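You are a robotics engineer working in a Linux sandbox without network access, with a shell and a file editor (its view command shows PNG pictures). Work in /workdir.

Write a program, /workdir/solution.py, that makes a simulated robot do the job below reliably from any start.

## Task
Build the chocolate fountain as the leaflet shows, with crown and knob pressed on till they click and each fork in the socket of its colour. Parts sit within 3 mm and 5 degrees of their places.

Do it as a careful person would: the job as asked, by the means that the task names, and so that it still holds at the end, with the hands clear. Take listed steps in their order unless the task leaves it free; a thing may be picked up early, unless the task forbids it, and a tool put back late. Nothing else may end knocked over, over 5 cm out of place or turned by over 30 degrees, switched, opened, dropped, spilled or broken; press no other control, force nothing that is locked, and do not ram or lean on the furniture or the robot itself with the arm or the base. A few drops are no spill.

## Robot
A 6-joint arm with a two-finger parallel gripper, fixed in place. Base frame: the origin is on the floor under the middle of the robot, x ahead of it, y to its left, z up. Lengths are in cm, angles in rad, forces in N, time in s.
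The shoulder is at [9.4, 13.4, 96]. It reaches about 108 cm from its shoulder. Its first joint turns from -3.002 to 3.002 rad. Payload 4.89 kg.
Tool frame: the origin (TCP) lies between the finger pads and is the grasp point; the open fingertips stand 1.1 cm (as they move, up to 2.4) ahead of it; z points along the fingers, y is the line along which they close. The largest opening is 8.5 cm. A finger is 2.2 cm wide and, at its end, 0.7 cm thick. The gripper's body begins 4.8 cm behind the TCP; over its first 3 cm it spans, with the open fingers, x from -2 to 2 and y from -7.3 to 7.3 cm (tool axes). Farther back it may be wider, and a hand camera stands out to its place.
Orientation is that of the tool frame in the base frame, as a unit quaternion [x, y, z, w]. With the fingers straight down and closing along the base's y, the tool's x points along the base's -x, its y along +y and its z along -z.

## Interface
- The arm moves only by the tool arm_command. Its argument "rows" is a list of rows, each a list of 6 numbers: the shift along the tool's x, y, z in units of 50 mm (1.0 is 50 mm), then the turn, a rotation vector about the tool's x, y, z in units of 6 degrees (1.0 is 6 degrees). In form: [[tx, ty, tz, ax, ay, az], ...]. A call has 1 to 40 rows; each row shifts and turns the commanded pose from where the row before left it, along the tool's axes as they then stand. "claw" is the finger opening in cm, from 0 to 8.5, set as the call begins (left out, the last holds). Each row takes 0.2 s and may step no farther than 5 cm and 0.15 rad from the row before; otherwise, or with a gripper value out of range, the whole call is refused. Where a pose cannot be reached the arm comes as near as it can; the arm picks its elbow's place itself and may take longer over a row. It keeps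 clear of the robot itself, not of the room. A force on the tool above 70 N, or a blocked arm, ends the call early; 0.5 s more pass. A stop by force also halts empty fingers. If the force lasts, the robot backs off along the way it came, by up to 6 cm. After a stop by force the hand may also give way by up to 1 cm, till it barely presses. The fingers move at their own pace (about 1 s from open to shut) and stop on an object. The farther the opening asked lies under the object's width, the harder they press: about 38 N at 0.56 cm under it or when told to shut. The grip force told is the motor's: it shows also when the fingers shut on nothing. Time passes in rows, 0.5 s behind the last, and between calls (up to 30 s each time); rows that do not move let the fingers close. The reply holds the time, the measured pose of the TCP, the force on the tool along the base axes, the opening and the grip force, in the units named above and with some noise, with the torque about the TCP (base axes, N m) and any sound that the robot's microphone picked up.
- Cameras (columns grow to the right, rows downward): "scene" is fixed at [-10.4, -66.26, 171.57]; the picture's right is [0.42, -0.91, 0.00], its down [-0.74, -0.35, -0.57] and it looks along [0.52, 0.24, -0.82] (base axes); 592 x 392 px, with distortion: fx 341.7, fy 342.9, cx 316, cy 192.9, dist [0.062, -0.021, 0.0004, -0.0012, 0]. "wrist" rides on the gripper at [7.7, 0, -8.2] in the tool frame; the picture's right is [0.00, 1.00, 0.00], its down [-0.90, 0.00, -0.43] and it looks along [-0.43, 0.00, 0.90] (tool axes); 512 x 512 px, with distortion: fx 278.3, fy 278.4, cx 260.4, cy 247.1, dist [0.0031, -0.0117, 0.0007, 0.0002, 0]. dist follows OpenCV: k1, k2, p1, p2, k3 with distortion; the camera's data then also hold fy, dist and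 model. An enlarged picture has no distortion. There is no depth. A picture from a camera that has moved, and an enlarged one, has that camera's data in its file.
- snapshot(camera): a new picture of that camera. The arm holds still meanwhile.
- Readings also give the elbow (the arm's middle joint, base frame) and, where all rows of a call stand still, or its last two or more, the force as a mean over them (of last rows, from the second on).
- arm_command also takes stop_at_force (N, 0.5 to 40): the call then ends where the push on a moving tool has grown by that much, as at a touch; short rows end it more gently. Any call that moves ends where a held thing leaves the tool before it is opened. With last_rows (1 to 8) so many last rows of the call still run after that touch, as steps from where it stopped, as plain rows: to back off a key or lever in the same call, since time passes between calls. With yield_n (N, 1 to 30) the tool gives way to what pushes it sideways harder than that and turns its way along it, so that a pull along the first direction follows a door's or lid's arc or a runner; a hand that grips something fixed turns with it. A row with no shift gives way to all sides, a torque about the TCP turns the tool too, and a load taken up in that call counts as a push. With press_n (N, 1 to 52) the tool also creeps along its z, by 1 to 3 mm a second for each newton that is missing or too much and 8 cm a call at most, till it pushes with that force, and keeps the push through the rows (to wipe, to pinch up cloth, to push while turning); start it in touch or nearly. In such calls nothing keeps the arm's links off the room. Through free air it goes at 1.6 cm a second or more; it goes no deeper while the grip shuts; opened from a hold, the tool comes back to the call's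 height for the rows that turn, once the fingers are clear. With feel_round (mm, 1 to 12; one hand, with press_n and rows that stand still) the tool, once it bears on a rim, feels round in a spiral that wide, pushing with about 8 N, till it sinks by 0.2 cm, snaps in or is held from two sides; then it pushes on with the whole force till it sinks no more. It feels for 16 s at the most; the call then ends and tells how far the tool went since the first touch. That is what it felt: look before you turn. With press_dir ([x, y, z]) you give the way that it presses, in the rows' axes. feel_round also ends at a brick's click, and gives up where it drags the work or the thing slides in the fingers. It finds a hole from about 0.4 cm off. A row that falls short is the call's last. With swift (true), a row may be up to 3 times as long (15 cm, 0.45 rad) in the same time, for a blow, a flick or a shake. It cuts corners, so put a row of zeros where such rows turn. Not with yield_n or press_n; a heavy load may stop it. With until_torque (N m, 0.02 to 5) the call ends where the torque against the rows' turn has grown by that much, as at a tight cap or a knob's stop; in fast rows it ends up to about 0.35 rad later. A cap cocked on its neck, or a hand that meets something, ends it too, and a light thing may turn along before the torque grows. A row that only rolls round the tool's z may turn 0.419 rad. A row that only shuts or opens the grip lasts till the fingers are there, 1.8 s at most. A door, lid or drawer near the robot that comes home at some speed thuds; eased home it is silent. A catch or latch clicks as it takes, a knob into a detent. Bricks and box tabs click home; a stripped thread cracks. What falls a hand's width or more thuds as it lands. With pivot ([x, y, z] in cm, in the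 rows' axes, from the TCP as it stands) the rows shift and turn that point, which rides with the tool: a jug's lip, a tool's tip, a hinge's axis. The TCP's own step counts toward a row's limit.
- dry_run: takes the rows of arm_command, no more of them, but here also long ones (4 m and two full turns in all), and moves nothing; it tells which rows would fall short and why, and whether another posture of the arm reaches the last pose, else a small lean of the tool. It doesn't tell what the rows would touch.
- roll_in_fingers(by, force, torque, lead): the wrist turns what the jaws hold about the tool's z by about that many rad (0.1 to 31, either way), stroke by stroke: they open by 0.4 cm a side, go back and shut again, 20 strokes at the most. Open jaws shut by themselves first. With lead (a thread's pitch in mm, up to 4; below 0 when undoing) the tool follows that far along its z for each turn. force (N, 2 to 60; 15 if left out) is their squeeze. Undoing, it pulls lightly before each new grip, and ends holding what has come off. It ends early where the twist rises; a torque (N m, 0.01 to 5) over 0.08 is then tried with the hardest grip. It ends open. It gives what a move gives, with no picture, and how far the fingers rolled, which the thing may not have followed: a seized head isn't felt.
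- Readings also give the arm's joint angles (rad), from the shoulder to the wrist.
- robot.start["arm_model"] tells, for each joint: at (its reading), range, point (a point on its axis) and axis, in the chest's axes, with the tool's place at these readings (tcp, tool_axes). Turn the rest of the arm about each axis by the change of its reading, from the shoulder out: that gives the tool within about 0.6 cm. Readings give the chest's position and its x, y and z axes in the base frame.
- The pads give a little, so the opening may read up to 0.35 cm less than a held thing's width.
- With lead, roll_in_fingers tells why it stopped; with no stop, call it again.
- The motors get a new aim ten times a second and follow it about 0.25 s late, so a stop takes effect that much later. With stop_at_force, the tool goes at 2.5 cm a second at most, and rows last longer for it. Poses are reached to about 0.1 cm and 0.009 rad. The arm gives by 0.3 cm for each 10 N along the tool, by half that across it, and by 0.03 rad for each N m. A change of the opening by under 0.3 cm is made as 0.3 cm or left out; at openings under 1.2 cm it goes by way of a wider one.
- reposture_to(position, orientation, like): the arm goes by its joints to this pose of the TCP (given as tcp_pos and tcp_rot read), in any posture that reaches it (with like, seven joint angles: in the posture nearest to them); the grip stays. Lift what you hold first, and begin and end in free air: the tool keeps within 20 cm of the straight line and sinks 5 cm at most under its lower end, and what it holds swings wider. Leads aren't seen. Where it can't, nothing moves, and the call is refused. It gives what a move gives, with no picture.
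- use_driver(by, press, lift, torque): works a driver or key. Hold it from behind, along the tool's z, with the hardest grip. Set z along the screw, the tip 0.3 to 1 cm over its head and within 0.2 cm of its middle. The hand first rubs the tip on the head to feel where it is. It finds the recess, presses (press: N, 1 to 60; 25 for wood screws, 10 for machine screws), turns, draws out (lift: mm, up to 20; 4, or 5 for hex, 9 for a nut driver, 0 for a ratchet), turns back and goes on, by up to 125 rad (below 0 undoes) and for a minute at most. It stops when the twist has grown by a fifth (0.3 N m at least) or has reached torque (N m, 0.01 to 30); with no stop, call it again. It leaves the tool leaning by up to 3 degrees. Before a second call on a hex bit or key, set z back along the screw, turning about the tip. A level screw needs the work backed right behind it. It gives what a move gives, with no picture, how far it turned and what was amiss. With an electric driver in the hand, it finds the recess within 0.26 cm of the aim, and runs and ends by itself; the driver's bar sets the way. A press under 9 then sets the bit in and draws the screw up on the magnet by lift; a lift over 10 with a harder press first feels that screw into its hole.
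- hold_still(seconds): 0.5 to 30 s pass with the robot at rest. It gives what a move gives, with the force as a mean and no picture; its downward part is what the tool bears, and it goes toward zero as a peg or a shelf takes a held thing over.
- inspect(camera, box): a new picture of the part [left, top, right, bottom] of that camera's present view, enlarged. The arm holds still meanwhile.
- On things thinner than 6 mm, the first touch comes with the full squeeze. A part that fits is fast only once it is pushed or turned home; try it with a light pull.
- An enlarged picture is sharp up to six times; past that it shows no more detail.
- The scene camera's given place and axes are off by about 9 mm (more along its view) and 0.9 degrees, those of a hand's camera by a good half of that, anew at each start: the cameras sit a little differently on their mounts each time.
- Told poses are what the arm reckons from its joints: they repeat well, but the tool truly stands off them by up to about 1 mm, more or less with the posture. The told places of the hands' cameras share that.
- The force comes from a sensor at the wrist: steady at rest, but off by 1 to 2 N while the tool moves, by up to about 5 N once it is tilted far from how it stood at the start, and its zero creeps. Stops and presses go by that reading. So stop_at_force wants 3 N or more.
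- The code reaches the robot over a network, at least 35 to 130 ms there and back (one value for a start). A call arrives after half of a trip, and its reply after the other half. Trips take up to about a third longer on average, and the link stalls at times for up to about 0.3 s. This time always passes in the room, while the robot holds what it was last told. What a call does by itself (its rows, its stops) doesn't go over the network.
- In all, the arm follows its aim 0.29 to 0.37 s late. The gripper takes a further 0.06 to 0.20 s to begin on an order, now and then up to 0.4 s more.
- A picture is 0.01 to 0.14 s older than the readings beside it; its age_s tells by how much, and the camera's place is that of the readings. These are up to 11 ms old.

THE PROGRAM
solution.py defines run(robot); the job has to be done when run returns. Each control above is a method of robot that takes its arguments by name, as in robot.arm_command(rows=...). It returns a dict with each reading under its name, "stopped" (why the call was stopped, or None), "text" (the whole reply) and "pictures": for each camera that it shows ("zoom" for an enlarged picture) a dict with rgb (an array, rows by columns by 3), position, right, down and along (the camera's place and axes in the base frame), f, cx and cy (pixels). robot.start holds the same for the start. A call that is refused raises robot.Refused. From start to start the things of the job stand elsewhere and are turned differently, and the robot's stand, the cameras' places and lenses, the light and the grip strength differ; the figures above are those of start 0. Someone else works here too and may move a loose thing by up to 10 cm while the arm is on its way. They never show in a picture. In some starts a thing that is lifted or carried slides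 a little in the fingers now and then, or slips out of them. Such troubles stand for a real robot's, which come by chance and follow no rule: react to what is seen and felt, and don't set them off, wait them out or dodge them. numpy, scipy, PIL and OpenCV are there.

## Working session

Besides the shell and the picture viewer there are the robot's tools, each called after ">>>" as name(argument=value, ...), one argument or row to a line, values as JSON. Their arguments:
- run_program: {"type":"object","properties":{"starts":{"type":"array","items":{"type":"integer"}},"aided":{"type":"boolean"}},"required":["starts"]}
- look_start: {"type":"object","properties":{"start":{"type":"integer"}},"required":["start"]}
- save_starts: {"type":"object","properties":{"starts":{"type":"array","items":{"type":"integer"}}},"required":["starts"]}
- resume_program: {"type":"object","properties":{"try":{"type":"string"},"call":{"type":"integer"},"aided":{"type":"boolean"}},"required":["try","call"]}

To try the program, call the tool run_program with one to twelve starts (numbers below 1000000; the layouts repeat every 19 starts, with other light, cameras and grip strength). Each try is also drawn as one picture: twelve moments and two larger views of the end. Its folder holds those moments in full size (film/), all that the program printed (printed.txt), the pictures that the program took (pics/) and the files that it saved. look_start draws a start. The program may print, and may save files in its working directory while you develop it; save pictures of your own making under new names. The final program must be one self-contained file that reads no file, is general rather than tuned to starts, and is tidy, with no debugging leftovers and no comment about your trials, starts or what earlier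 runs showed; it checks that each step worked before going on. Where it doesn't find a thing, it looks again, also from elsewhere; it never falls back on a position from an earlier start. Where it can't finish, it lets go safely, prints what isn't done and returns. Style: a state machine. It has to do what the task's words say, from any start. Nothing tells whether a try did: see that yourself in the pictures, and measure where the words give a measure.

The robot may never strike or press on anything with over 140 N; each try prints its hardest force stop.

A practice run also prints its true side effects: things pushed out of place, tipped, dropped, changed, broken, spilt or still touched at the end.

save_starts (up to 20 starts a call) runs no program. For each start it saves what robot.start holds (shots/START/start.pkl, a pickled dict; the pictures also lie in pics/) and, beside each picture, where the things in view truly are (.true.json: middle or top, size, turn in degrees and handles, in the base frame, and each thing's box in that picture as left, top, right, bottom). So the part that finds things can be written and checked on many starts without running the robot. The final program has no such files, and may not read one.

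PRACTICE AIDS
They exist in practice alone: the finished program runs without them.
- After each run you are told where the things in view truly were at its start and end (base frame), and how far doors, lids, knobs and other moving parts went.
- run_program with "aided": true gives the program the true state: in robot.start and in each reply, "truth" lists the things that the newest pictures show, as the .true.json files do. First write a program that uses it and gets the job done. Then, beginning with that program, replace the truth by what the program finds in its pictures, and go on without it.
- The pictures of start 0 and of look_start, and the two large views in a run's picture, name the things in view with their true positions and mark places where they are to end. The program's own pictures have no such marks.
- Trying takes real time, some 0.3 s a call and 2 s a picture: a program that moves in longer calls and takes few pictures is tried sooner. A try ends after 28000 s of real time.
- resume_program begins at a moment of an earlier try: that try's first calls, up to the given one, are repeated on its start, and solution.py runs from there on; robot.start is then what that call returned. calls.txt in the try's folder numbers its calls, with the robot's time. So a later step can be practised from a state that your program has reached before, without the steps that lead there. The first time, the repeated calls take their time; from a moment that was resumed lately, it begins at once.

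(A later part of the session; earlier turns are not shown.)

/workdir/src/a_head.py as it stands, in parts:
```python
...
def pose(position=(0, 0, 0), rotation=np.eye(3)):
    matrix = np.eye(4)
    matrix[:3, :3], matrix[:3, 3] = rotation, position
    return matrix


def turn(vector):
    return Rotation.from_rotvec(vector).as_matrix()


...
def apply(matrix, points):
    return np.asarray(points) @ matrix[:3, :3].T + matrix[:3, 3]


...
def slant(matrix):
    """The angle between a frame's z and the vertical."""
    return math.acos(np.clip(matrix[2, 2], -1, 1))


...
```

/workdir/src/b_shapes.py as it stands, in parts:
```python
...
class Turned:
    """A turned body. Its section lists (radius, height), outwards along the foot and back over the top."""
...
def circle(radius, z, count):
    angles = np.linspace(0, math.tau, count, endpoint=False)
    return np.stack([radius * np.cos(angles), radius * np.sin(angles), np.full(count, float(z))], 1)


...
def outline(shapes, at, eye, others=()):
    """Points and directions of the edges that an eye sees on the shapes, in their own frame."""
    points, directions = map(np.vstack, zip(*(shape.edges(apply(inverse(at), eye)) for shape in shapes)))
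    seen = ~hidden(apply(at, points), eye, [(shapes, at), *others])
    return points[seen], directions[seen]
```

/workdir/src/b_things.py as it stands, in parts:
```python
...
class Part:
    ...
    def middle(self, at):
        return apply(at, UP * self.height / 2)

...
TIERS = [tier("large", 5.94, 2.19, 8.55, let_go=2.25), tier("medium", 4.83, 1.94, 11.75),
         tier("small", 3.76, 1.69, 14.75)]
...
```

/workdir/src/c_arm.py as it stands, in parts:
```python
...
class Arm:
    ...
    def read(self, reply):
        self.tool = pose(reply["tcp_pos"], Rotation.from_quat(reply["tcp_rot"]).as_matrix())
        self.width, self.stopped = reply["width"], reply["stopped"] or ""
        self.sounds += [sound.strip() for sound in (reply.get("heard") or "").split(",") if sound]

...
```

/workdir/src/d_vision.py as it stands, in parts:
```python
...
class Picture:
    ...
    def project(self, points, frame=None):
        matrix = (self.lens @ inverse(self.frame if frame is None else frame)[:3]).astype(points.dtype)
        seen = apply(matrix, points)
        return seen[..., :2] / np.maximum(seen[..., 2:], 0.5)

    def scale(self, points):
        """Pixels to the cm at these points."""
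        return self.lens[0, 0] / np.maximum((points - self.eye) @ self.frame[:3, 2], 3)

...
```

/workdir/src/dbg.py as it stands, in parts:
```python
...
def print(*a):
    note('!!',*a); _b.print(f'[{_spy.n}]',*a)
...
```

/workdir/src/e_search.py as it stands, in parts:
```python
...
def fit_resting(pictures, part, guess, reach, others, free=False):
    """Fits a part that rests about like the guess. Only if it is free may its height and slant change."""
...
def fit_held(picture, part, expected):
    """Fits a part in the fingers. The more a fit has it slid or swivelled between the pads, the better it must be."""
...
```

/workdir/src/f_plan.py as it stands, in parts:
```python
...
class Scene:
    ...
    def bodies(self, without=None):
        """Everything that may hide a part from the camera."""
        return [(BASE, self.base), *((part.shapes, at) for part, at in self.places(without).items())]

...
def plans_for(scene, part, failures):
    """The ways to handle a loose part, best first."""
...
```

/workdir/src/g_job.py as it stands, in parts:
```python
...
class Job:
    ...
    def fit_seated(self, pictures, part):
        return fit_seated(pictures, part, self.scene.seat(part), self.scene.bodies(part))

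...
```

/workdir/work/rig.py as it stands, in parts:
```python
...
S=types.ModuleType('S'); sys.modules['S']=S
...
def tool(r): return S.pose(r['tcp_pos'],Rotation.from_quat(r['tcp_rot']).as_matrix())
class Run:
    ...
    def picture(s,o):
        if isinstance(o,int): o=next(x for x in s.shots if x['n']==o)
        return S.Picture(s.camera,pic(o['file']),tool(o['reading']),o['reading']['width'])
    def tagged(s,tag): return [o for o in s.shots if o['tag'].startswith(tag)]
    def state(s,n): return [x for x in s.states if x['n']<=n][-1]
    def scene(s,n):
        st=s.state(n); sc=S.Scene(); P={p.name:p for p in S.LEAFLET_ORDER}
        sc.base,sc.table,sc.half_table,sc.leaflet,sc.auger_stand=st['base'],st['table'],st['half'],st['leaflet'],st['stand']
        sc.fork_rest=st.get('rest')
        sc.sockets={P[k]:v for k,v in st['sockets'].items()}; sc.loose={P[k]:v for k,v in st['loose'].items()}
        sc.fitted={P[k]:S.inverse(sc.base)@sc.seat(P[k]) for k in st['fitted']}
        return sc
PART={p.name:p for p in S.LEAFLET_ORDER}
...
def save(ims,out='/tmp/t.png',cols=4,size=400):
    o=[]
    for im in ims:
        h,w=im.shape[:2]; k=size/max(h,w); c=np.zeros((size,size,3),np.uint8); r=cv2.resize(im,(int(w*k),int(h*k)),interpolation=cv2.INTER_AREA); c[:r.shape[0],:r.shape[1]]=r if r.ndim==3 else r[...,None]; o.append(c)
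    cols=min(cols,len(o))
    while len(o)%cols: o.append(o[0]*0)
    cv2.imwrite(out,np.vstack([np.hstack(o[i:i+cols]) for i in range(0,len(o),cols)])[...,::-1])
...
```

```bash
cd /workdir && cat src/c_arm.py && sed -n 1,115p src/a_head.py
```

```text
# ---------------------------------------------------------------- the arm

SHOULDER = np.array([6.0, 0.0, 96.0])
UPPER_ARM, FOREARM, SIDE_STEP, WRIST_STEP, TOOL_LENGTH = 42.5, 39.2, 13.4, 10.0, 24.2
JOINT_LOW = np.array([-1.87, -1.6, 0.25, -1.1, 0.3, -2.98])  # the first joint is limited by the robot's mast
JOINT_HIGH = np.array([2.9, 1.9, 2.7, 4.7, 2.85, 2.98])
OPEN = 8.5
PAD_HALF_WIDTH = 1.1


def azimuth(position):
    return bearing(position - SHOULDER)


def tip_reach(opening):
    """How far the fingertips stand ahead of the TCP."""
    return math.sqrt(5.7 ** 2 - (opening / 2 - 0.6) ** 2) - 3.23


def opening_for(width):
    return min(width + 1.5, OPEN)


def hand_balls(opening):
    """The hand as balls (x, y, z, radius) in the tool frame."""
    tip, half = tip_reach(opening), opening / 2
    balls = [(0, 0, -9.7, 3.8), (0, 0, -13, 3.9), (0, 0, -17, 3.9), (0, 0, -21, 4.5), (0, 0, -24.2, 5.2),
             (0, 0, -27, 4.6), (0, 0, -6.9, 2.1), (8.3, 0, -9.4, 2.3), (5, 0, -10.6, 1.2), (-4.0, 0, -8.4, 2.4)]
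    for side in (-1, 1):
        balls += [(x, side * (half + 0.38), tip - back, 0.4) for x in (-0.7, 0.7) for back in (0.4, 1.2, 2.0)]
        balls += [(0, side * (half + 0.9), tip - 3.0, 1.1), (0, side * (half + 1.3), tip - 4.4, 1.4),
                  (0, side * (half / 2 + 2.9), tip / 2 - 4.9, 1.5), (0, side * (4.2 + half / 3), -6.0, 1.6),
                  (0, side * 2.2, -6.9, 2.1)]
    return np.array(balls, float)


def solve_arm(tools):
    """For a stack of tool poses: the room left to the joints' ends (below 0: out of reach), the joints'
    angles, and the arm's links as balls."""
    tools = np.asarray(tools)
    z_axis = tools[:, :3, 2]
    wrist = tools[:, :3, 3] - TOOL_LENGTH * z_axis - SHOULDER
    spread = np.maximum(np.hypot(wrist[:, 0], wrist[:, 1]), SIDE_STEP + 0.1)
    pan = np.arctan2(wrist[:, 1], wrist[:, 0]) - np.arcsin(SIDE_STEP / spread)
    out = np.stack([np.cos(pan), np.sin(pan), 0 * pan], 1)
    side = np.cross(UP, out)
    step = unit(np.cross(z_axis, side))
    bend = wrist - WRIST_STEP * step - SIDE_STEP * side
    far, high = (bend * out).sum(1), bend[:, 2]
    cosine = (far ** 2 + high ** 2 - UPPER_ARM ** 2 - FOREARM ** 2) / (2 * UPPER_ARM * FOREARM)
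    elbow = np.arccos(np.clip(cosine, -1, 1))
    lift = np.arctan2(far, high) - np.arctan2(FOREARM * np.sin(elbow), UPPER_ARM + FOREARM * np.cos(elbow))
    pitch = lift + elbow + np.arctan2(step[:, 2], (step * out).sum(1))
    swing = np.arccos(np.clip((z_axis * side).sum(1), -1, 1))
    roll = np.arctan2((step * tools[:, :3, 1]).sum(1), -(step * tools[:, :3, 0]).sum(1))
    joints = np.stack([pan, lift, elbow, pitch, swing, roll], 1)
    room = np.minimum(joints - JOINT_LOW, JOINT_HIGH - joints).min(1) - np.maximum(cosine - 1, 0)
    elbow_at = UPPER_ARM * (np.sin(lift)[:, None] * out + np.cos(lift)[:, None] * UP)
    centres = [bend + offset * side for offset in (-2.5, 3, 8, 13.4)] + [wrist - 5 * step, wrist - 13 * step]
    centres += [bend + share * (elbow_at - bend) for share in (0.17, 0.34, 0.5, 0.7)]
    radii = np.broadcast_to(np.array([5.2] * 4 + [4.6] * 6)[:, None], (len(tools), 10, 1))
    return room, joints, np.concatenate([np.stack(centres, 1) + SHOULDER, radii], 2)


def tool_at(joints):
    pan, lift, elbow, pitch, swing, roll = joints
    out, side = level(pan), level(pan + math.pi / 2)
    upper, fore, step = (math.sin(angle) * out + math.cos(angle) * UP
                         for angle in (lift, lift + elbow, math.pi / 2 + lift + elbow - pitch))
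    z_axis = math.cos(swing) * side + math.sin(swing) * np.cross(side, step)
    y_axis = math.sin(roll) * step + math.cos(roll) * np.cross(step, z_axis)
    position = SHOULDER + UPPER_ARM * upper + FOREARM * fore + WRIST_STEP * step + SIDE_STEP * side
    return pose(position + TOOL_LENGTH * z_axis, np.column_stack([np.cross(y_axis, z_axis), y_axis, z_axis]))


def carry_balls(tools, balls):
    centres = np.einsum("nij,kj->nki", tools[:, :3, :3], balls[:, :3]) + tools[:, None, :3, 3]
    return np.concatenate([centres, np.broadcast_to(balls[:, 3:], (len(tools), len(balls), 1))], 2)


def strides(start, goal, stride):
    return max(distance(start[:3, 3], goal[:3, 3]) / stride, np.linalg.norm(turn_between(start, goal)) / 0.135)


def straight(start, goal, stride):
    """Poses along the straight line to the goal."""
    shares = np.linspace(0, 1, max(1, math.ceil(strides(start, goal, stride))) + 1)[1:]
    way, twist = goal[:3, 3] - start[:3, 3], turn_between(start, goal)
    return [pose(start[:3, 3] + share * way, start[:3, :3] @ turn(share * twist)) for share in shares]


def swung(start, goal, stride):
    """Poses on the way to the goal, with all joints turning evenly."""
    first, last = solve_arm([start, goal])[1]
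    rough = [tool_at(joints) for joints in np.linspace(first, last, 9)]
    count = max(1, math.ceil(8 * max(strides(a, b, stride) for a, b in zip(rough, rough[1:]))))
    return [tool_at(joints) for joints in np.linspace(first, last, count + 1)[1:]]


class Room:
    """What the arm has to keep clear of: the table, upright drums (x, y, radius, top), slabs (pose, half size) and
    the plate of the fountain's base."""

    STAND = (SHOULDER[0], SHOULDER[1], 17.0, 104.0)
    WIDE_BERTH = 2.5

    def __init__(self, drums, slabs=(), base=None):
        self.drums, self.slabs, self.base = np.array([self.STAND, *drums], float), slabs, base

    def gaps_beside(self, points):
        """The gap between each point and the nearest thing other than the table."""
        drums = self.drums
        aside = np.hypot(points[..., :1] - drums[:, 0], points[..., 1:2] - drums[:, 1]) - drums[:, 2]
        above = points[..., 2:] - drums[:, 3]
        if self.base is not None:
            aside = np.append(aside, beside_plate(self.base, points)[..., None], -1)
            above = np.append(above, points[..., 2:] - TABLE - PLATE_TOP, -1)
        gap = np.hypot(np.maximum(aside, 0), np.maximum(above, 0)) + np.minimum(np.maximum(aside, above), 0)
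        gap = gap.min(-1)
        for frame, half_size in self.slabs:
            beyond = np.abs(apply(inverse(frame), points)) - half_size
            gap = np.minimum(gap, np.linalg.norm(np.maximum(beyond, 0), axis=-1))
        return gap

    def gaps(self, balls):
        """The gap between each ball and whatever is nearest to it. The fingers' small balls may near the table."""
        over_table = balls[..., 2] - TABLE + np.where(balls[..., 3] < 0.5, 2.0, 0.0)
        return np.minimum(self.gaps_beside(balls[..., :3]), over_table) - balls[..., 3]

    def arm_gaps(self, tools, balls):
        """For each tool pose the gaps of the arm's links and of the balls that the tool carries."""
        return np.hstack([self.gaps(solve_arm(tools)[2]) - 1.0, self.gaps(carry_balls(np.asarray(tools), balls))])

    def crowding(self, tools, opening, rise=0.0):
        """A cost for working at each pose and that much above it; infinite where the arm can't."""
        room, joints, _ = solve_arm(tools)
        cost = 0.5 * np.abs(joints[:, 5]) + 10 * np.maximum(0.3 - room, 0)
        for height in {0.0, rise / 2, rise}:
            raised = [shifted(tool, UP * height) for tool in tools]
            gaps = self.arm_gaps(raised, hand_balls(opening))
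            possible = (gaps.min(1) > 0.1) & (solve_arm(raised)[0] > 0.03)
            cost += np.where(possible, (np.maximum(3 - gaps, 0) ** 3).sum(1) / 4, np.inf)
        return cost

    def clear_above(self, tool, balls, least):
        """The lowest pose straight over the tool at which the hand and its load are free of everything."""
        tools = [shifted(tool, UP * height) for height in np.arange(least, 21.0)]
        tools = [above for above, room in zip(tools, solve_arm(tools)[0]) if room > -0.05] or [tool]
        return tools[np.argmax(self.arm_gaps(tools, balls).min(1) > 0.7)]

    def route(self, start, goal, balls):
        """The lowest way up, across and down that keeps well clear of everything, or None."""
        end_gaps = np.maximum(self.arm_gaps([start, goal], balls).min(1), -0.5) - 0.1
        least_room = min(solve_arm([start])[0][0], 0.0) - 0.05
        best, least_lack = None, self.WIDE_BERTH - 0.6
        for rise in (0, 3, 6, 10, 15, 21, 28):
            for draw_in in (0, 6, 14):
                corners = [shifted(end, -draw_in * level(azimuth(end[:3, 3]))) for end in (start, goal)]
                for corner in corners:
                    corner[2, 3] = max(start[2, 3], goal[2, 3]) + rise
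                if solve_arm(corners)[0].min() < least_room:
                    continue
                path = straight(start, corners[0], 3) + swung(*corners, 3.5) + straight(corners[1], goal, 3)
                room, joints, _ = solve_arm([start, *path])
                if room.min() < least_room or np.abs(np.diff(joints, axis=0)).max() > 0.8:
                    continue
                away = np.linalg.norm(np.array(path)[:, None, :3, 3] - [start[:3, 3], goal[:3, 3]], axis=2)
                wanted = np.minimum((end_gaps + 0.25 * away).min(1), self.WIDE_BERTH)
                gaps = self.arm_gaps(path, balls).min(1)
                if (gaps >= wanted).all():
                    return path
                if (gaps >= np.minimum(wanted, 0.5)).all() and (wanted - gaps).max() < least_lack:
                    best, least_lack = path, (wanted - gaps).max()
        return best

    def low_route(self, start, goal, balls):
        """A route that keeps to the start's height till something is in the way, so that a load can't fall far."""
        way = swung(start, pose((*goal[:2, 3], start[2, 3]), goal[:3, :3]), 3.5)
        clear = (self.arm_gaps(way, balls).min(1) > self.WIDE_BERTH) & (solve_arm(way)[0] > 0)
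        low = way[:max(np.append(clear, False).argmin() - 2, 0)]
        onwards = self.route([start, *low][-1], goal, balls)
        return low + onwards if onwards else self.route(start, goal, balls)


class Arm:
    """Moves the tool. The robot's rows count from the commanded pose, so that pose is tracked here."""

    def __init__(self, robot):
        self.robot, self.sounds = robot, []
        self.read(robot.start)
        self.aim = self.tool.copy()
        self.opening = self.width

    def read(self, reply):
        self.tool = pose(reply["tcp_pos"], Rotation.from_quat(reply["tcp_rot"]).as_matrix())
        self.width, self.stopped = reply["width"], reply["stopped"] or ""
        self.sounds += [sound.strip() for sound in (reply.get("heard") or "").split(",") if sound]

    def rows_to(self, path):
        return [[*(apply(inverse(a), b[:3, 3]) / 5).tolist(), *(turn_between(a, b) / math.radians(6)).tolist()]
                for a, b in zip([self.aim, *path], path)]

    def reaches(self, path):
        """Asks the robot itself whether it can run through these poses."""
        sparse = path[::-math.ceil(len(path) / 40)][::-1]
        try:
            return "would fall short" not in self.robot.dry_run(rows=self.rows_to(sparse))
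        except self.robot.Refused:
            return False

    def follow(self, path, **options):
        """Runs through the poses; returns whether the arm got to the last one unhindered."""
        for first in range(0, len(path), 40):
            piece = path[first:first + 40]
            self.read(self.robot.arm_command(rows=self.rows_to(piece), **options))
            self.aim = piece[-1].copy()
            if self.stopped:
                self.aim = self.tool.copy()
                if "left the tool" in self.stopped:
                    raise Trouble("it slipped out of the fingers")
                return False
        return True

    def travel(self, path):
        """A move through free air, where the commanded pose ends within the motors' rounding of the measured one."""
        if path is None:
            raise Trouble("there is no clear way for the arm")
        if not self.follow([*path, path[-1]]):
            raise Trouble(f"the arm was stopped on its way ({self.stopped})")
        offset = np.clip(self.aim[:3, 3] - self.tool[:3, 3], -0.06, 0.06)
        twist = np.clip(turn_between(self.tool, self.aim), -0.006, 0.006)
        self.aim = pose(self.tool[:3, 3] + offset, self.tool[:3, :3] @ turn(twist))

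    def rise(self, height, stride=1.5):
        self.travel(straight(self.aim, shifted(self.aim, UP * height), stride))

    def settle(self, goal):
        """Moves to a goal nearby and takes out what is left of the error."""
        for _ in range(3):
            self.travel(straight(self.aim, goal, 1.5))
            if np.abs(self.tool[:3, 3] - goal[:3, 3]).max() < 0.08:
                return
        if distance(self.tool[:3, 3], goal[:3, 3]) > 0.3:
            raise Trouble("the arm does not reach its aim")

    def feel(self, goal, force, stride):
        """Moves towards the goal till it meets that force; returns whether it met it."""
        return not self.follow(straight(self.aim, goal, stride), stop_at_force=force)

    def bear_down(self, path, **options):
        """Runs through the poses while it presses lightly downwards."""
        self.follow(path, press_n=6, press_dir=(-UP @ self.tool[:3, :3]).tolist(), **options)
        self.aim = self.tool.copy()

    def feel_round(self):
        """Circles till the held part sinks."""
        self.bear_down([self.aim] * 3, feel_round=4)

    def wipe(self, way):
        self.bear_down([self.aim] * 5 + straight(self.aim, shifted(self.aim, way), 0.3), stop_at_force=15)

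    def set_fingers(self, opening):
        self.opening = opening
        self.follow([self.aim] * 2, claw=float(opening))

    def wait(self, seconds):
        self.read(self.robot.hold_still(seconds=seconds))
"""Builds the chocolate fountain in the order of its leaflet.

The hand's camera surveys the table and is calibrated on the fountain's base. Each part is then found by its
outline, taken, measured in the fingers, felt onto its seat and checked. A part that has been moved or has
slipped out of the fingers is looked for and taken again.

Lengths are in cm and angles in rad. A pose is a 4 x 4 matrix in the robot's base frame. A part's frame has
its origin in the middle of its foot and z along its axis.
"""
import math
from collections import Counter
from copy import copy
from dataclasses import dataclass
from enum import Enum, auto
from functools import cached_property

import cv2
import numpy as np
from scipy.ndimage import maximum_filter, uniform_filter1d
from scipy.optimize import least_squares, linear_sum_assignment
from scipy.spatial import ConvexHull
from scipy.spatial.transform import Rotation

TABLE = 74.0
UP = np.array([0.0, 0.0, 1.0])
LYING = math.pi / 2


class Trouble(Exception):
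    """A step did not work."""


# ---------------------------------------------------------------- poses

def pose(position=(0, 0, 0), rotation=np.eye(3)):
    matrix = np.eye(4)
    matrix[:3, :3], matrix[:3, 3] = rotation, position
    return matrix


def turn(vector):
    return Rotation.from_rotvec(vector).as_matrix()


def turn_between(start, goal):
    """The rotation vector from one pose to another, in the axes of the first."""
    return Rotation.from_matrix(start[:3, :3].T @ goal[:3, :3]).as_rotvec()


def upright(position, yaw=0.0):
    return pose(position, turn(UP * yaw))


def spun(matrix, yaw):
    return matrix @ upright((0, 0, 0), yaw)


def shifted(matrix, offset):
    return pose(matrix[:3, 3] + offset, matrix[:3, :3])


def inverse(matrix):
    return pose(-matrix[:3, :3].T @ matrix[:3, 3], matrix[:3, :3].T)


def apply(matrix, points):
    return np.asarray(points) @ matrix[:3, :3].T + matrix[:3, 3]


def unit(vectors):
    return vectors / np.maximum(np.linalg.norm(vectors, axis=-1, keepdims=True), 1e-9)


def distance(first, second):
    return float(np.linalg.norm(np.subtract(first, second)))


def level(heading):
    return np.array([math.cos(heading), math.sin(heading), 0.0])


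def bearing(vector):
    return math.atan2(vector[1], vector[0])


def slant(matrix):
    """The angle between a frame's z and the vertical."""
    return math.acos(np.clip(matrix[2, 2], -1, 1))


def lies(matrix):
    return abs(matrix[2, 2]) < 0.55


def upside_down(matrix):
    return matrix[2, 2] <= -0.55


def towards(direction):
    """The least rotation that takes z to that direction."""
    return Rotation.align_vectors(direction, UP)[0].as_matrix()


def attitude(heading, tilt=0.0):
    """The tool's rotation: its camera looks towards heading, and its fingers swing that way by tilt."""
    return Rotation.from_euler("ZY", [heading, -tilt]).as_matrix() @ np.diag([-1.0, 1.0, -1.0])


def span(reach, step):
    count = round(reach / step)
    return np.arange(-count, count + 1) * step


HEADINGS = np.linspace(0, math.tau, 36, endpoint=False)
```

```bash
cd /workdir && cat > /tmp/v.py <<'E'
import sys; sys.path.insert(0,'work')
from rig import *
P=PART['large tier']
for run in sorted(glob.glob('runs/046_*')):
    R=Run(run); o=R.tagged('verify large')[0]; p=R.picture(o); sc=R.scene(o['n'])
    seat=sc.seat(P); 
    sc.loose[P]=seat@S.pose((0,0,0.3),S.turn([0.06,0.06,0]))
    plans=list(S.plans_for(sc,P,[]))
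    st=[s for s in R.states if s['state']=='fit' and s['part']=='large tier'][0]
    print(run[-3:],'used tilt',round(math.degrees(math.acos(-st['held'][2,2]))),len(plans),[(round(q.cost),round(math.degrees(math.acos(-q.held[2,2])))) for q in plans[:3]])
E
python3 /tmp/v.py; cat src/dbg.py | cut -c1-220
```

```text
182 used tilt 1 20 [(176, 35), (176, 35), (176, 35)]
183 used tilt 0 20 [(176, 35), (176, 35), (176, 35)]
184 used tilt 0 20 [(179, 35), (179, 35), (179, 35)]
185 used tilt 0 20 [(175, 35), (175, 35), (175, 35)]
186 used tilt 0 20 [(176, 35), (176, 35), (176, 35)]
187 used tilt 15 20 [(176, 35), (176, 35), (176, 35)]
188 used tilt 1 20 [(176, 35), (176, 35), (176, 35)]
189 used tilt 1 20 [(175, 35), (175, 35), (175, 35)]
190 used tilt 0 20 [(177, 35), (177, 35), (177, 35)]
191 used tilt 0 20 [(176, 35), (176, 35), (176, 35)]
192 used tilt 0 20 [(176, 35), (176, 35), (176, 35)]
193 used tilt 15 20 [(175, 35), (175, 35), (175, 35)]

# ---------------------------------------------------------------- development only
import pickle as _pickle, time as _time, traceback as _tb, builtins as _b
class _Spy:
    def __init__(s,robot):
        s._r=robot; s.start=robot.start; s.Refused=robot.Refused; s.log=[]; s.n=0; s.truth={t['name']:t for t in robot.start.get('truth',[])}; s.t=0; s.tag=''
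    def __getattr__(s,name):
        def call(**k):
            s.n+=1; rep=getattr(s._r,name)(**k)
            s.truth.update({t['name']:t for t in rep.get('truth',[])}); s.t=rep.get('t',s.t)
            s.log.append(dict(n=s.n,call=name,tag=s.tag,args={a:b for a,b in k.items() if a!='rows'},rows=len(k.get('rows',[])),**{a:b for a,b in rep.items() if a not in('pictures',)}))
            if rep.get('stopped') and name!='dry_run': note('    stop',rep['stopped'][:60],np.array(rep['tcp_pos']),np.array(rep['wrist_force']),rep['width'],rep.get('heard',''))
            elif rep.get('heard'): note('    heard',rep['heard'])
            if 'would fall short' in rep: note('    dry',rep['would fall short'][:120])
            return rep
        return call
_file=open('log.txt','w',buffering=1); _states=[]
def note(*a):
    _b.print(f'[{_spy.n} {_spy.t:.0f}s]',*[np.round(x,2).tolist() if isinstance(x,np.ndarray) else round(float(x),2) if isinstance(x,float) else x for x in a],file=_file)
def print(*a):
    note('!!',*a); _b.print(f'[{_spy.n}]',*a)
def _true(part):
    return next((t for n,t in _spy.truth.items() if n.replace('fountain ','').replace('dipping ','').replace('speed ','')==part.name),None)
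def _err(part,at):
    t=_true(part)
    return '' if t is None or at is None else f"err {np.round(part.middle(at)-t['centre'],2).tolist()} tilt {t['tilt']}"
def _wrap_state(name):
    f=getattr(Job,name)
    def g(s):
        _spy.tag=name+' '+(s.part.name if s.part else ''); note(_spy.tag.upper(),'cpu',round(_time.process_time()))
        _states.append(dict(n=_spy.n,state=name,part=s.part and s.part.name,mount=s.camera.mount,base=s.scene.base,held=s.held,loose={p.name:a for p,a in s.scene.loose.items()},fitted=[p.name for p in s.scene.fitted],tab
        return f(s)
    setattr(Job,name,g)
for _s in State:
    if _s is not State.DONE: _wrap_state(_s.name.lower())
def _wrap(owner,name,say):
    f=owner[name] if isinstance(owner,dict) else getattr(owner,name)
    def g(*a,**k):
        r=f(*a,**k); say(r,*a,**k); return r
    owner.__setitem__(name,g) if isinstance(owner,dict) else setattr(owner,name,g)
def _m(label,part,m): note('  ',label,part.name,m.support,m.points,*((part.middle(m.at),round(math.degrees(slant(m.at)),1)) if m.at is not None else ()),_err(part,m.at))
_wrap(globals(),'fit_held',lambda r,p,part,e,*a,**k:(_m('held',part,r),note('     moved',part.middle(r.at)-part.middle(e))))
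_wrap(globals(),'fit_resting',lambda r,ps,part,*a,**k:_m('look',part,r) if _spy.tag.split()[0] in('approach','grasp') else None)
_wrap(globals(),'search',lambda r,v,part,*a,**k:_m('search'+' fallen'*k['fallen'],part,r))
_wrap(Job,'fit_seated',lambda r,s,ps,part:(_m('seated',part,r),note('     off',part.middle(r.at)-part.middle(s.scene.seat(part)))))
_wrap(globals(),'fit_any_way',lambda r,ps,part,*a:_m('examined',part,r))
_wrap(globals(),'fit_stuck',lambda r,ps,part,*a:_m('stuck',part,r))
_wrap(Job,'make_plan',lambda r,s:note('   plan',s.plan.purpose.name,s.plan.cost,'tilt',round(math.degrees(math.pi-slant(s.grasp_pose()))),'roll',solve_arm([s.grasp_pose(),s.plan.end@inverse(s.plan.held)])[1][:,5],'spin',
_wrap(Job,'lower',lambda r,s,goal:note('   lowered',r,s.arm.tool[:3,3]-goal[:3,3],s.arm.width))
_wrap(Scene,'survey_furniture',lambda r,s,p:note('   table',s.table[:2,3],s.half_table,s.leaflet[:3,3],'base',s.base[:2,3],math.degrees(bearing(s.base[:3,0]))))
_wrap(globals(),'sight_base',lambda r,*a:note('   base',r.support,r.points))
_wrap(Job,'set_down',lambda r,s:note('   let go at slant',math.degrees(slant(s.plan.end))))
DROP=[]; RESUME=None
#DROP#
_rng=np.random.default_rng(); _travel=Arm.travel; _carry=Job.carry
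def _dropping_carry(s):
    todo=[d for d in DROP if d[0]==s.part.name]
    if not todo: return _carry(s)
    DROP.remove(todo[0]); _,height,tilt=todo[0]; arm=s.arm
    if not height:
        _carry(s); arm.travel(straight(arm.aim,shifted(arm.aim,level(_rng.uniform(0,6.28))*tilt*_rng.uniform(0.6,1.4)),1.5))
        arm.set_fingers(min(8.5,arm.width+2)); arm.wait(0.5); arm.rise(5); arm.set_fingers(0)
        raise Trouble('TEST DROP')
    s.lift_clear(height)
    mid=s.part.middle(arm.aim@s.held)
    az=azimuth(mid)
    for t,ax in [(tilt*k,ax) for k in (1,-1,.5,0) for ax in (arm.aim[:3,1],level(az+1.57),level(az+.8),level(az+2.4),level(az))]:
        goal=pose(mid)@pose(rotation=turn(ax*t))@pose(-mid)@arm.aim
        path=straight(arm.aim,goal,3)
        if solve_arm(path)[0].min()>0 and s.room().arm_gaps(path,hand_balls(arm.width)).min()>0.5 and arm.reaches(path): break
    arm.travel(path); arm.set_fingers(min(8.5,arm.width+2)); arm.wait(0.5); arm.rise(8); arm.set_fingers(0); arm.rise(-3)
    note('   test drop',height,t)
    raise Trouble('TEST DROP')
Job.carry=_dropping_carry
_survey=Job.survey
def _resuming_survey(s):
    global RESUME
    if not RESUME: return _survey(s)
    (folder,n,name),RESUME=RESUME,None
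    st=[x for x in _pickle.load(open(f'/workdir/runs/{folder}/states.pkl','rb')) if x['n']<=n][-1]; sc=s.scene; P={p.name:p for p in LEAFLET_ORDER}
    s.camera.mount=st['mount']
    sc.base,sc.table,sc.half_table,sc.leaflet,sc.auger_stand,sc.fork_rest=st['base'],st['table'],st['half'],st['leaflet'],st['stand'],st.get('rest')
    sc.sockets={P[k]:v for k,v in st['sockets'].items()}; sc.loose={P[k]:v for k,v in st['loose'].items()}
    sc.fitted={P[k]:inverse(sc.base)@sc.seat(P[k]) for k in st['fitted']}
    s.part=P[name]; s.troubles[s.part]=1; s.clicked={p for p in sc.fitted if p.press_width}
    return State.SEARCH
Job.survey=_resuming_survey
_run=run
def run(robot):
    global _spy
    _spy=_Spy(robot)
    try: _run(_spy)
    except BaseException:
        _tb.print_exc(file=_file); raise
    finally:
        _pickle.dump(_spy.log,open('log.pkl','wb')); _pickle.dump(_states,open('states.pkl','wb')); note('cpu',_time.process_time(),'MB',__import__('resource').getrusage(0).ru_maxrss//1024)
```

```bash
cd /workdir && cat > /tmp/v.py <<'E'
import sys; sys.path.insert(0,'work')
from rig import *
ims=[]
for run in ('046_start186','046_start189'):
    R=Run(run)
    for o in R.tagged('inspect')[:3]:
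        p=R.picture(o); sc=R.scene(o['n']); im=cv2.resize(p.rgb,None,fx=3,fy=3,interpolation=cv2.INTER_CUBIC)
        for P in S.TIERS:
            seat=sc.seat(P); pts,_=p.outline(P.shapes,seat,sc.bodies(P))
            for u,v in p.project(S.apply(seat,pts)): cv2.circle(im,(int(round(3*u+1)),int(round(3*v+1))),1,(255,0,255),-1)
        c=p.project(S.apply(sc.seat(S.TIERS[1]),np.array([0,0,1.])))*3; h=int(p.scale(sc.seat(S.TIERS[1])[:3,3])*3*8)
        ims.append(im[max(int(c[1])-h,0):int(c[1])+h,max(int(c[0])-h,0):int(c[0])+h])
save(ims,cols=3,size=620)
E
python3 /tmp/v.py
```

```text
(no output)
```

View /tmp/t.png

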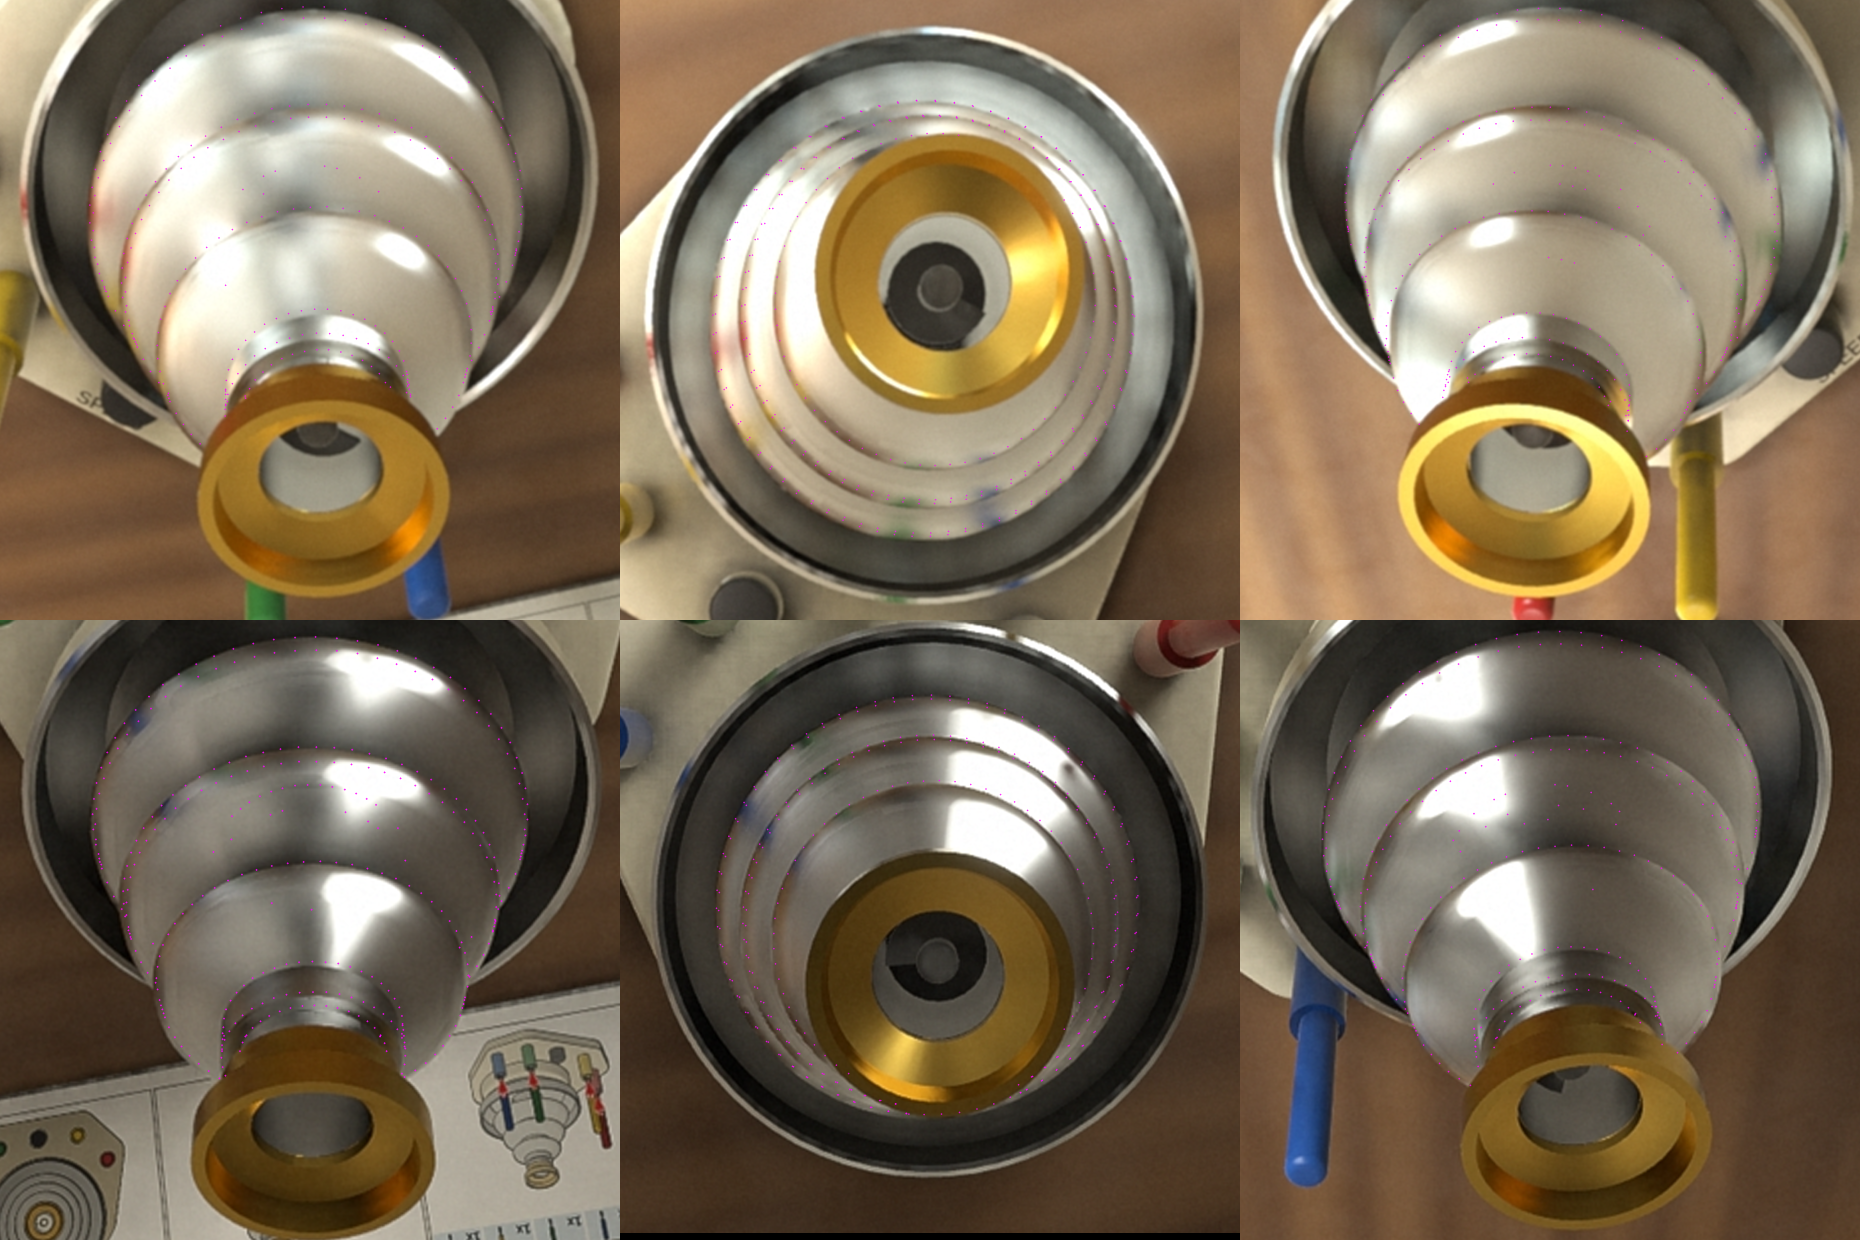

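```bash
cd /workdir && cat > /tmp/v.py <<'E'
import sys; sys.path.insert(0,'work')
from rig import *
import itertools
runs=[Run(r) for r in sorted(glob.glob('runs/046_*'))]
data=[]
for R in runs:
    d={}
    for P in S.TIERS:
        o=R.tagged('verify '+P.name)[0]; d['v',P]=([R.picture(o)],R.scene(o['n']))
        o=R.tagged('grasp '+P.name)[-1]; d['l',P]=([R.picture(o)],R.scene(o['n']))
        o=R.tagged('align '+P.name)[-1]; d['h',P]=([R.picture(o)],R.state(o['n'])['held'])
    os_=R.tagged('inspect')[:3]; ps=[R.picture(o) for o in os_]
    for P in S.TIERS: d['i',P]=(ps,R.scene(os_[0]['n']))
    data.append(d)
dims={S.TIERS[0]:(5.94,2.19),S.TIERS[1]:(4.83,1.94),S.TIERS[2]:(3.76,1.69)}
def setshape(f):
    for P,(rim,bore) in dims.items(): P.shapes=[S.Turned(*f(rim,bore,bore+0.41))]
V={'old':lambda rim,bore,c:((bore,1.25),(rim-.8,.55),(rim-.3,0),(rim,0),(rim-.12,.43),(c,1.5),(c,2.5),(bore,2.5)),
 'round':lambda rim,bore,c:((bore,1.25),(rim-.8,.35),(rim-.3,0),(rim,0),(rim-.04,.25),(rim-.25,.48),(c,1.5),(c,2.5),(bore,2.5)),
 'round-':lambda rim,bore,c:((bore,1.25),(rim-.8,.35),(rim-.3,0),(rim-.04,0),(rim-.08,.25),(rim-.29,.48),(c,1.5),(c,2.5),(bore,2.5)),
 'round+':lambda rim,bore,c:((bore,1.25),(rim-.8,.35),(rim-.3,0),(rim+.03,0),(rim-.04,.25),(rim-.25,.48),(c,1.5),(c,2.5),(bore,2.5)),
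}
for name,f in V.items():
    setshape(f); print(name)
    for k in 'vilh':
        for P in S.TIERS:
            out=[]
            for d in data:
                ps,sc=d[k,P]
                if k in 'vi': ref=sc.seat(P); m=S.fit_seated(ps,P,ref,sc.bodies(P))
                elif k=='l': ref=sc.loose[P]; m=S.fit_resting(ps,P,ref,.6,sc.bodies(P))
                else: ref=ps[0].tool@sc; m=S.fit_held(ps[0],P,ref)
                e=P.middle(m.at)-P.middle(ref); out.append((m.support,m.points,np.hypot(*e[:2]),e[2],math.degrees(S.slant(m.at))))
            a=np.array(out); print('  ',k,P.name[:5],'sup',np.round([a[:,0].min(),a[:,0].mean()],2),'n',int(a[:,1].mean()),'xy',np.round([a[:,2].mean(),a[:,2].max()],2),'z',np.round([a[:,3].mean(),a[:,3].std()],2),'slant',np.round(np.sort(a[:,4])[[6,-3,-2,-1]],1))
E
python3 /tmp/v.py
```

```text
old
   v large sup [0.77 0.85] n 196 xy [0.07 0.12] z [0.18 0.05] slant [0.9 1.4 3.8 4.8]
   v mediu sup [0.69 0.81] n 190 xy [0.05 0.09] z [0.2  0.05] slant [0.5 0.8 1.  1.4]
   v small sup [0.82 0.85] n 148 xy [0.04 0.12] z [0.12 0.03] slant [0.2 0.7 0.8 0.8]
   i large sup [0.62 0.71] n 358 xy [0.1  0.17] z [0.23 0.07] slant [2.3 2.8 3.  3. ]
   i mediu sup [0.63 0.68] n 339 xy [0.09 0.19] z [0.12 0.1 ] slant [2.2 3.  3.1 3.7]
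   i small sup [0.68 0.79] n 308 xy [0.1  0.15] z [0.07 0.04] slant [0.6 0.8 0.9 1.5]
   l large sup [0.78 0.84] n 283 xy [0.02 0.03] z [0. 0.] slant [0. 0. 0. 0.]
   l mediu sup [0.82 0.9 ] n 253 xy [0.02 0.06] z [0. 0.] slant [0. 0. 0. 0.]
   l small sup [0.86 0.9 ] n 202 xy [0.02 0.06] z [0. 0.] slant [0. 0. 0. 0.]
   h large sup [0.7  0.75] n 279 xy [0.04 0.11] z [0.03 0.04] slant [0.4 0.7 0.8 0.8]
   h mediu sup [0.73 0.81] n 241 xy [0.06 0.11] z [0.05 0.05] slant [0.6 0.8 0.8 1. ]
   h small sup [0.75 0.82] n 183 xy [0.04 0.09] z [0.01 0.03] slant [0.5 0.7 0.8 0.9]
round
   v large sup [0.72 0.84] n 157 xy [0.07 0.12] z [0.15 0.03] slant [0.8 1.8 3.3 3.6]
   v mediu sup [0.74 0.84] n 150 xy [0.05 0.08] z [0.2  0.03] slant [0.4 0.7 0.9 1. ]
   v small sup [0.82 0.85] n 142 xy [0.04 0.11] z [0.11 0.02] slant [0.4 0.6 0.6 0.7]
   i large sup [0.78 0.88] n 168 xy [0.09 0.17] z [0.11 0.06] slant [1.7 2.  2.1 2.1]
   i mediu sup [0.7  0.79] n 171 xy [0.12 0.2 ] z [0.1  0.08] slant [1.8 2.5 2.7 2.8]
   i small sup [0.68 0.79] n 297 xy [0.1  0.15] z [0.06 0.04] slant [0.5 0.9 1.  1.3]
   l large sup [0.77 0.86] n 220 xy [0.02 0.03] z [0. 0.] slant [0. 0. 0. 0.]
   l mediu sup [0.81 0.9 ] n 212 xy [0.03 0.07] z [0. 0.] slant [0. 0. 0. 0.]
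   l small sup [0.85 0.91] n 194 xy [0.02 0.06] z [0. 0.] slant [0. 0. 0. 0.]
   h large sup [0.77 0.83] n 216 xy [0.05 0.08] z [-0.03  0.06] slant [0.5 0.8 0.9 0.9]
   h mediu sup [0.74 0.82] n 200 xy [0.05 0.11] z [0.02 0.06] slant [0.7 0.8 0.8 1.1]
   h small sup [0.77 0.83] n 176 xy [0.03 0.08] z [-0.    0.03] slant [0.4 0.6 0.6 0.8]
round-
   v large sup [0.71 0.8 ] n 157 xy [0.08 0.14] z [0.18 0.06] slant [1.1 1.8 2.3 3.3]
   v mediu sup [0.7  0.79] n 149 xy [0.08 0.17] z [0.21 0.09] slant [0.8 1.2 1.3 1.5]
   v small sup [0.75 0.81] n 141 xy [0.07 0.14] z [0.11 0.06] slant [1.2 1.4 1.4 1.4]
   i large sup [0.61 0.78] n 169 xy [0.12 0.26] z [0.17 0.08] slant [2.7 3.  3.1 3.3]
   i mediu sup [0.66 0.73] n 170 xy [0.14 0.24] z [0.07 0.06] slant [1.1 1.5 2.1 3.1]
   i small sup [0.63 0.72] n 293 xy [0.12 0.16] z [0.06 0.03] slant [1.1 1.3 1.3 2. ]
   l large sup [0.77 0.83] n 220 xy [0.02 0.03] z [0. 0.] slant [0. 0. 0. 0.]
   l mediu sup [0.82 0.89] n 212 xy [0.03 0.07] z [0. 0.] slant [0. 0. 0. 0.]
   l small sup [0.87 0.91] n 192 xy [0.02 0.05] z [0. 0.] slant [0. 0. 0. 0.]
   h large sup [0.73 0.79] n 216 xy [0.03 0.09] z [-0.02  0.05] slant [0.4 0.6 0.6 0.8]
   h mediu sup [0.7  0.79] n 200 xy [0.06 0.13] z [-0.01  0.07] slant [0.8 1.  1.1 1.1]
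   h small sup [0.74 0.82] n 175 xy [0.07 0.19] z [-0.    0.06] slant [0.7 0.9 1.  1.1]
round+
   v large sup [0.74 0.85] n 156 xy [0.08 0.14] z [0.12 0.04] slant [1.1 1.9 3.4 4.4]
   v mediu sup [0.75 0.84] n 150 xy [0.06 0.1 ] z [0.17 0.03] slant [0.4 0.6 0.7 1. ]
   v small sup [0.82 0.86] n 142 xy [0.06 0.13] z [0.08 0.02] slant [0.5 0.7 0.7 0.9]
   i large sup [0.78 0.87] n 167 xy [0.1  0.16] z [0.08 0.07] slant [1.  1.1 1.3 1.5]
   i mediu sup [0.7  0.84] n 171 xy [0.12 0.19] z [0.14 0.05] slant [1.6 2.  2.  2. ]
   i small sup [0.68 0.79] n 299 xy [0.1  0.14] z [0.06 0.04] slant [0.5 1.1 1.3 1.5]
   l large sup [0.81 0.86] n 220 xy [0.02 0.03] z [0. 0.] slant [0. 0. 0. 0.]
   l mediu sup [0.81 0.89] n 212 xy [0.03 0.06] z [0. 0.] slant [0. 0. 0. 0.]
   l small sup [0.84 0.9 ] n 194 xy [0.02 0.05] z [0. 0.] slant [0. 0. 0. 0.]
   h large sup [0.76 0.83] n 216 xy [0.04 0.06] z [-0.02  0.03] slant [0.5 0.5 0.7 0.8]
   h mediu sup [0.75 0.82] n 200 xy [0.03 0.1 ] z [-0.01  0.06] slant [0.5 0.6 0.8 0.9]
   h small sup [0.77 0.83] n 177 xy [0.02 0.07] z [-0.03  0.03] slant [0.3 0.4 0.4 0.6]
```

```bash
cd /workdir && python3 - <<'E'
s=open('/tmp/v.py').read()
a=s.index("V={"); b=s.index("for name,f in V")
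s=s[:a]+"""for P in S.TIERS: P.seat+=0.05
V={'+3':lambda rim,bore,c:((bore,1.25),(rim-.8,.35),(rim-.3,0),(rim+.03,0),(rim-.04,.25),(rim-.25,.48),(c,1.5),(c,2.5),(bore,2.5)),
 '+6':lambda rim,bore,c:((bore,1.25),(rim-.8,.35),(rim-.3,0),(rim+.06,0),(rim-.02,.25),(rim-.24,.48),(c,1.5),(c,2.5),(bore,2.5)),
 '+3 c1.6':lambda rim,bore,c:((bore,1.25),(rim-.8,.35),(rim-.3,0),(rim+.03,0),(rim-.02,.25),(rim-.25,.48),(c,1.6),(c,2.5),(bore,2.5)),
 '+3 c1.42':lambda rim,bore,c:((bore,1.2),(rim-.8,.35),(rim-.3,0),(rim+.03,0),(rim-.02,.25),(rim-.25,.48),(c,1.42),(c,2.5),(bore,2.5)),
}
"""+s[b:]
open('/tmp/v.py','w').write(s)
E
python3 /tmp/v.py
```

```text
+3
   v large sup [0.74 0.84] n 156 xy [0.08 0.14] z [0.08 0.04] slant [1.1 1.9 3.5 4. ]
   v mediu sup [0.74 0.84] n 150 xy [0.06 0.1 ] z [0.13 0.03] slant [0.4 0.6 0.8 1. ]
   v small sup [0.81 0.86] n 142 xy [0.06 0.12] z [0.04 0.02] slant [0.5 0.7 0.7 0.9]
   i large sup [0.78 0.87] n 167 xy [0.1  0.16] z [0.05 0.05] slant [1.  1.2 1.3 1.5]
   i mediu sup [0.68 0.84] n 171 xy [0.12 0.19] z [0.11 0.05] slant [1.6 2.  2.  2.1]
   i small sup [0.69 0.79] n 299 xy [0.1  0.14] z [0.01 0.04] slant [0.5 1.1 1.2 1.5]
   l large sup [0.81 0.86] n 220 xy [0.02 0.03] z [0. 0.] slant [0. 0. 0. 0.]
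   l mediu sup [0.81 0.89] n 212 xy [0.03 0.06] z [0. 0.] slant [0. 0. 0. 0.]
   l small sup [0.84 0.9 ] n 194 xy [0.02 0.05] z [0. 0.] slant [0. 0. 0. 0.]
   h large sup [0.76 0.83] n 216 xy [0.04 0.06] z [-0.02  0.03] slant [0.5 0.5 0.7 0.8]
   h mediu sup [0.75 0.82] n 200 xy [0.03 0.1 ] z [-0.01  0.06] slant [0.5 0.6 0.8 0.9]
   h small sup [0.77 0.83] n 177 xy [0.02 0.07] z [-0.03  0.03] slant [0.3 0.4 0.4 0.6]
+6
   v large sup [0.8  0.86] n 156 xy [0.08 0.17] z [0.05 0.08] slant [1.1 1.9 4.4 4.6]
   v mediu sup [0.78 0.85] n 149 xy [0.08 0.14] z [0.07 0.03] slant [0.6 0.7 0.8 1. ]
   v small sup [0.8  0.85] n 142 xy [0.09 0.16] z [-0.01  0.03] slant [0.8 0.8 0.8 1. ]
   i large sup [0.75 0.84] n 167 xy [0.12 0.17] z [-0.04  0.05] slant [0.8 0.9 1.4 1.4]
   i mediu sup [0.75 0.86] n 171 xy [0.12 0.19] z [0.03 0.04] slant [1.  1.2 1.5 1.7]
   i small sup [0.67 0.77] n 299 xy [0.11 0.15] z [0.01 0.03] slant [0.5 0.6 1.2 1.2]
   l large sup [0.8  0.86] n 220 xy [0.02 0.03] z [0. 0.] slant [0. 0. 0. 0.]
   l mediu sup [0.8  0.89] n 211 xy [0.03 0.06] z [0. 0.] slant [0. 0. 0. 0.]
   l small sup [0.84 0.89] n 194 xy [0.02 0.05] z [0. 0.] slant [0. 0. 0. 0.]
   h large sup [0.8  0.84] n 216 xy [0.04 0.07] z [-0.04  0.03] slant [0.5 0.6 0.7 0.7]
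   h mediu sup [0.75 0.83] n 200 xy [0.03 0.09] z [-0.03  0.04] slant [0.4 0.4 0.5 0.6]
   h small sup [0.78 0.84] n 177 xy [0.05 0.1 ] z [-0.07  0.04] slant [0.4 0.5 0.6 0.6]
+3 c1.6
   v large sup [0.74 0.85] n 156 xy [0.07 0.14] z [0.07 0.07] slant [0.9 1.8 3.2 4.6]
   v mediu sup [0.7  0.84] n 150 xy [0.06 0.1 ] z [0.1  0.03] slant [0.4 0.7 0.7 0.7]
   v small sup [0.81 0.85] n 142 xy [0.06 0.11] z [0.02 0.02] slant [0.4 0.5 0.6 0.7]
   i large sup [0.79 0.88] n 168 xy [0.1  0.16] z [0.03 0.05] slant [0.9 1.1 1.4 1.5]
   i mediu sup [0.71 0.84] n 171 xy [0.12 0.19] z [0.08 0.05] slant [1.6 1.8 1.9 1.9]
   i small sup [0.69 0.8 ] n 299 xy [0.1  0.14] z [-0.02  0.04] slant [0.4 1.3 1.3 1.4]
   l large sup [0.8  0.87] n 220 xy [0.02 0.04] z [0. 0.] slant [0. 0. 0. 0.]
   l mediu sup [0.81 0.88] n 211 xy [0.03 0.07] z [0. 0.] slant [0. 0. 0. 0.]
   l small sup [0.85 0.9 ] n 195 xy [0.03 0.06] z [0. 0.] slant [0. 0. 0. 0.]
   h large sup [0.79 0.84] n 216 xy [0.03 0.06] z [-0.01  0.03] slant [0.5 0.6 0.6 0.6]
   h mediu sup [0.68 0.81] n 200 xy [0.03 0.05] z [0.01 0.04] slant [0.3 0.5 0.6 0.7]
   h small sup [0.78 0.83] n 177 xy [0.02 0.06] z [-0.02  0.03] slant [0.3 0.3 0.4 0.6]
+3 c1.42
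   v large sup [0.77 0.85] n 158 xy [0.08 0.15] z [0.07 0.07] slant [0.9 1.8 4.3 4.8]
   v mediu sup [0.76 0.84] n 152 xy [0.07 0.11] z [0.11 0.03] slant [0.2 0.6 0.9 1. ]
   v small sup [0.8  0.85] n 143 xy [0.07 0.14] z [0.02 0.03] slant [0.4 0.5 0.7 0.7]
   i large sup [0.79 0.88] n 168 xy [0.1  0.16] z [0.03 0.05] slant [0.9 1.1 1.4 1.5]
   i mediu sup [0.71 0.84] n 171 xy [0.12 0.19] z [0.08 0.05] slant [1.6 1.8 1.9 1.9]
   i small sup [0.67 0.79] n 303 xy [0.1  0.14] z [0.03 0.03] slant [0.4 1.1 1.2 1.4]
   l large sup [0.82 0.87] n 221 xy [0.02 0.03] z [0. 0.] slant [0. 0. 0. 0.]
   l mediu sup [0.81 0.9 ] n 213 xy [0.02 0.05] z [0. 0.] slant [0. 0. 0. 0.]
   l small sup [0.83 0.9 ] n 197 xy [0.02 0.04] z [0. 0.] slant [0. 0. 0. 0.]
   h large sup [0.79 0.83] n 218 xy [0.05 0.09] z [-0.04  0.05] slant [0.7 0.9 0.9 1.1]
   h mediu sup [0.68 0.81] n 202 xy [0.04 0.11] z [-0.02  0.06] slant [0.6 0.7 0.8 0.9]
   h small sup [0.76 0.83] n 178 xy [0.03 0.07] z [-0.04  0.04] slant [0.3 0.4 0.6 0.9]
```

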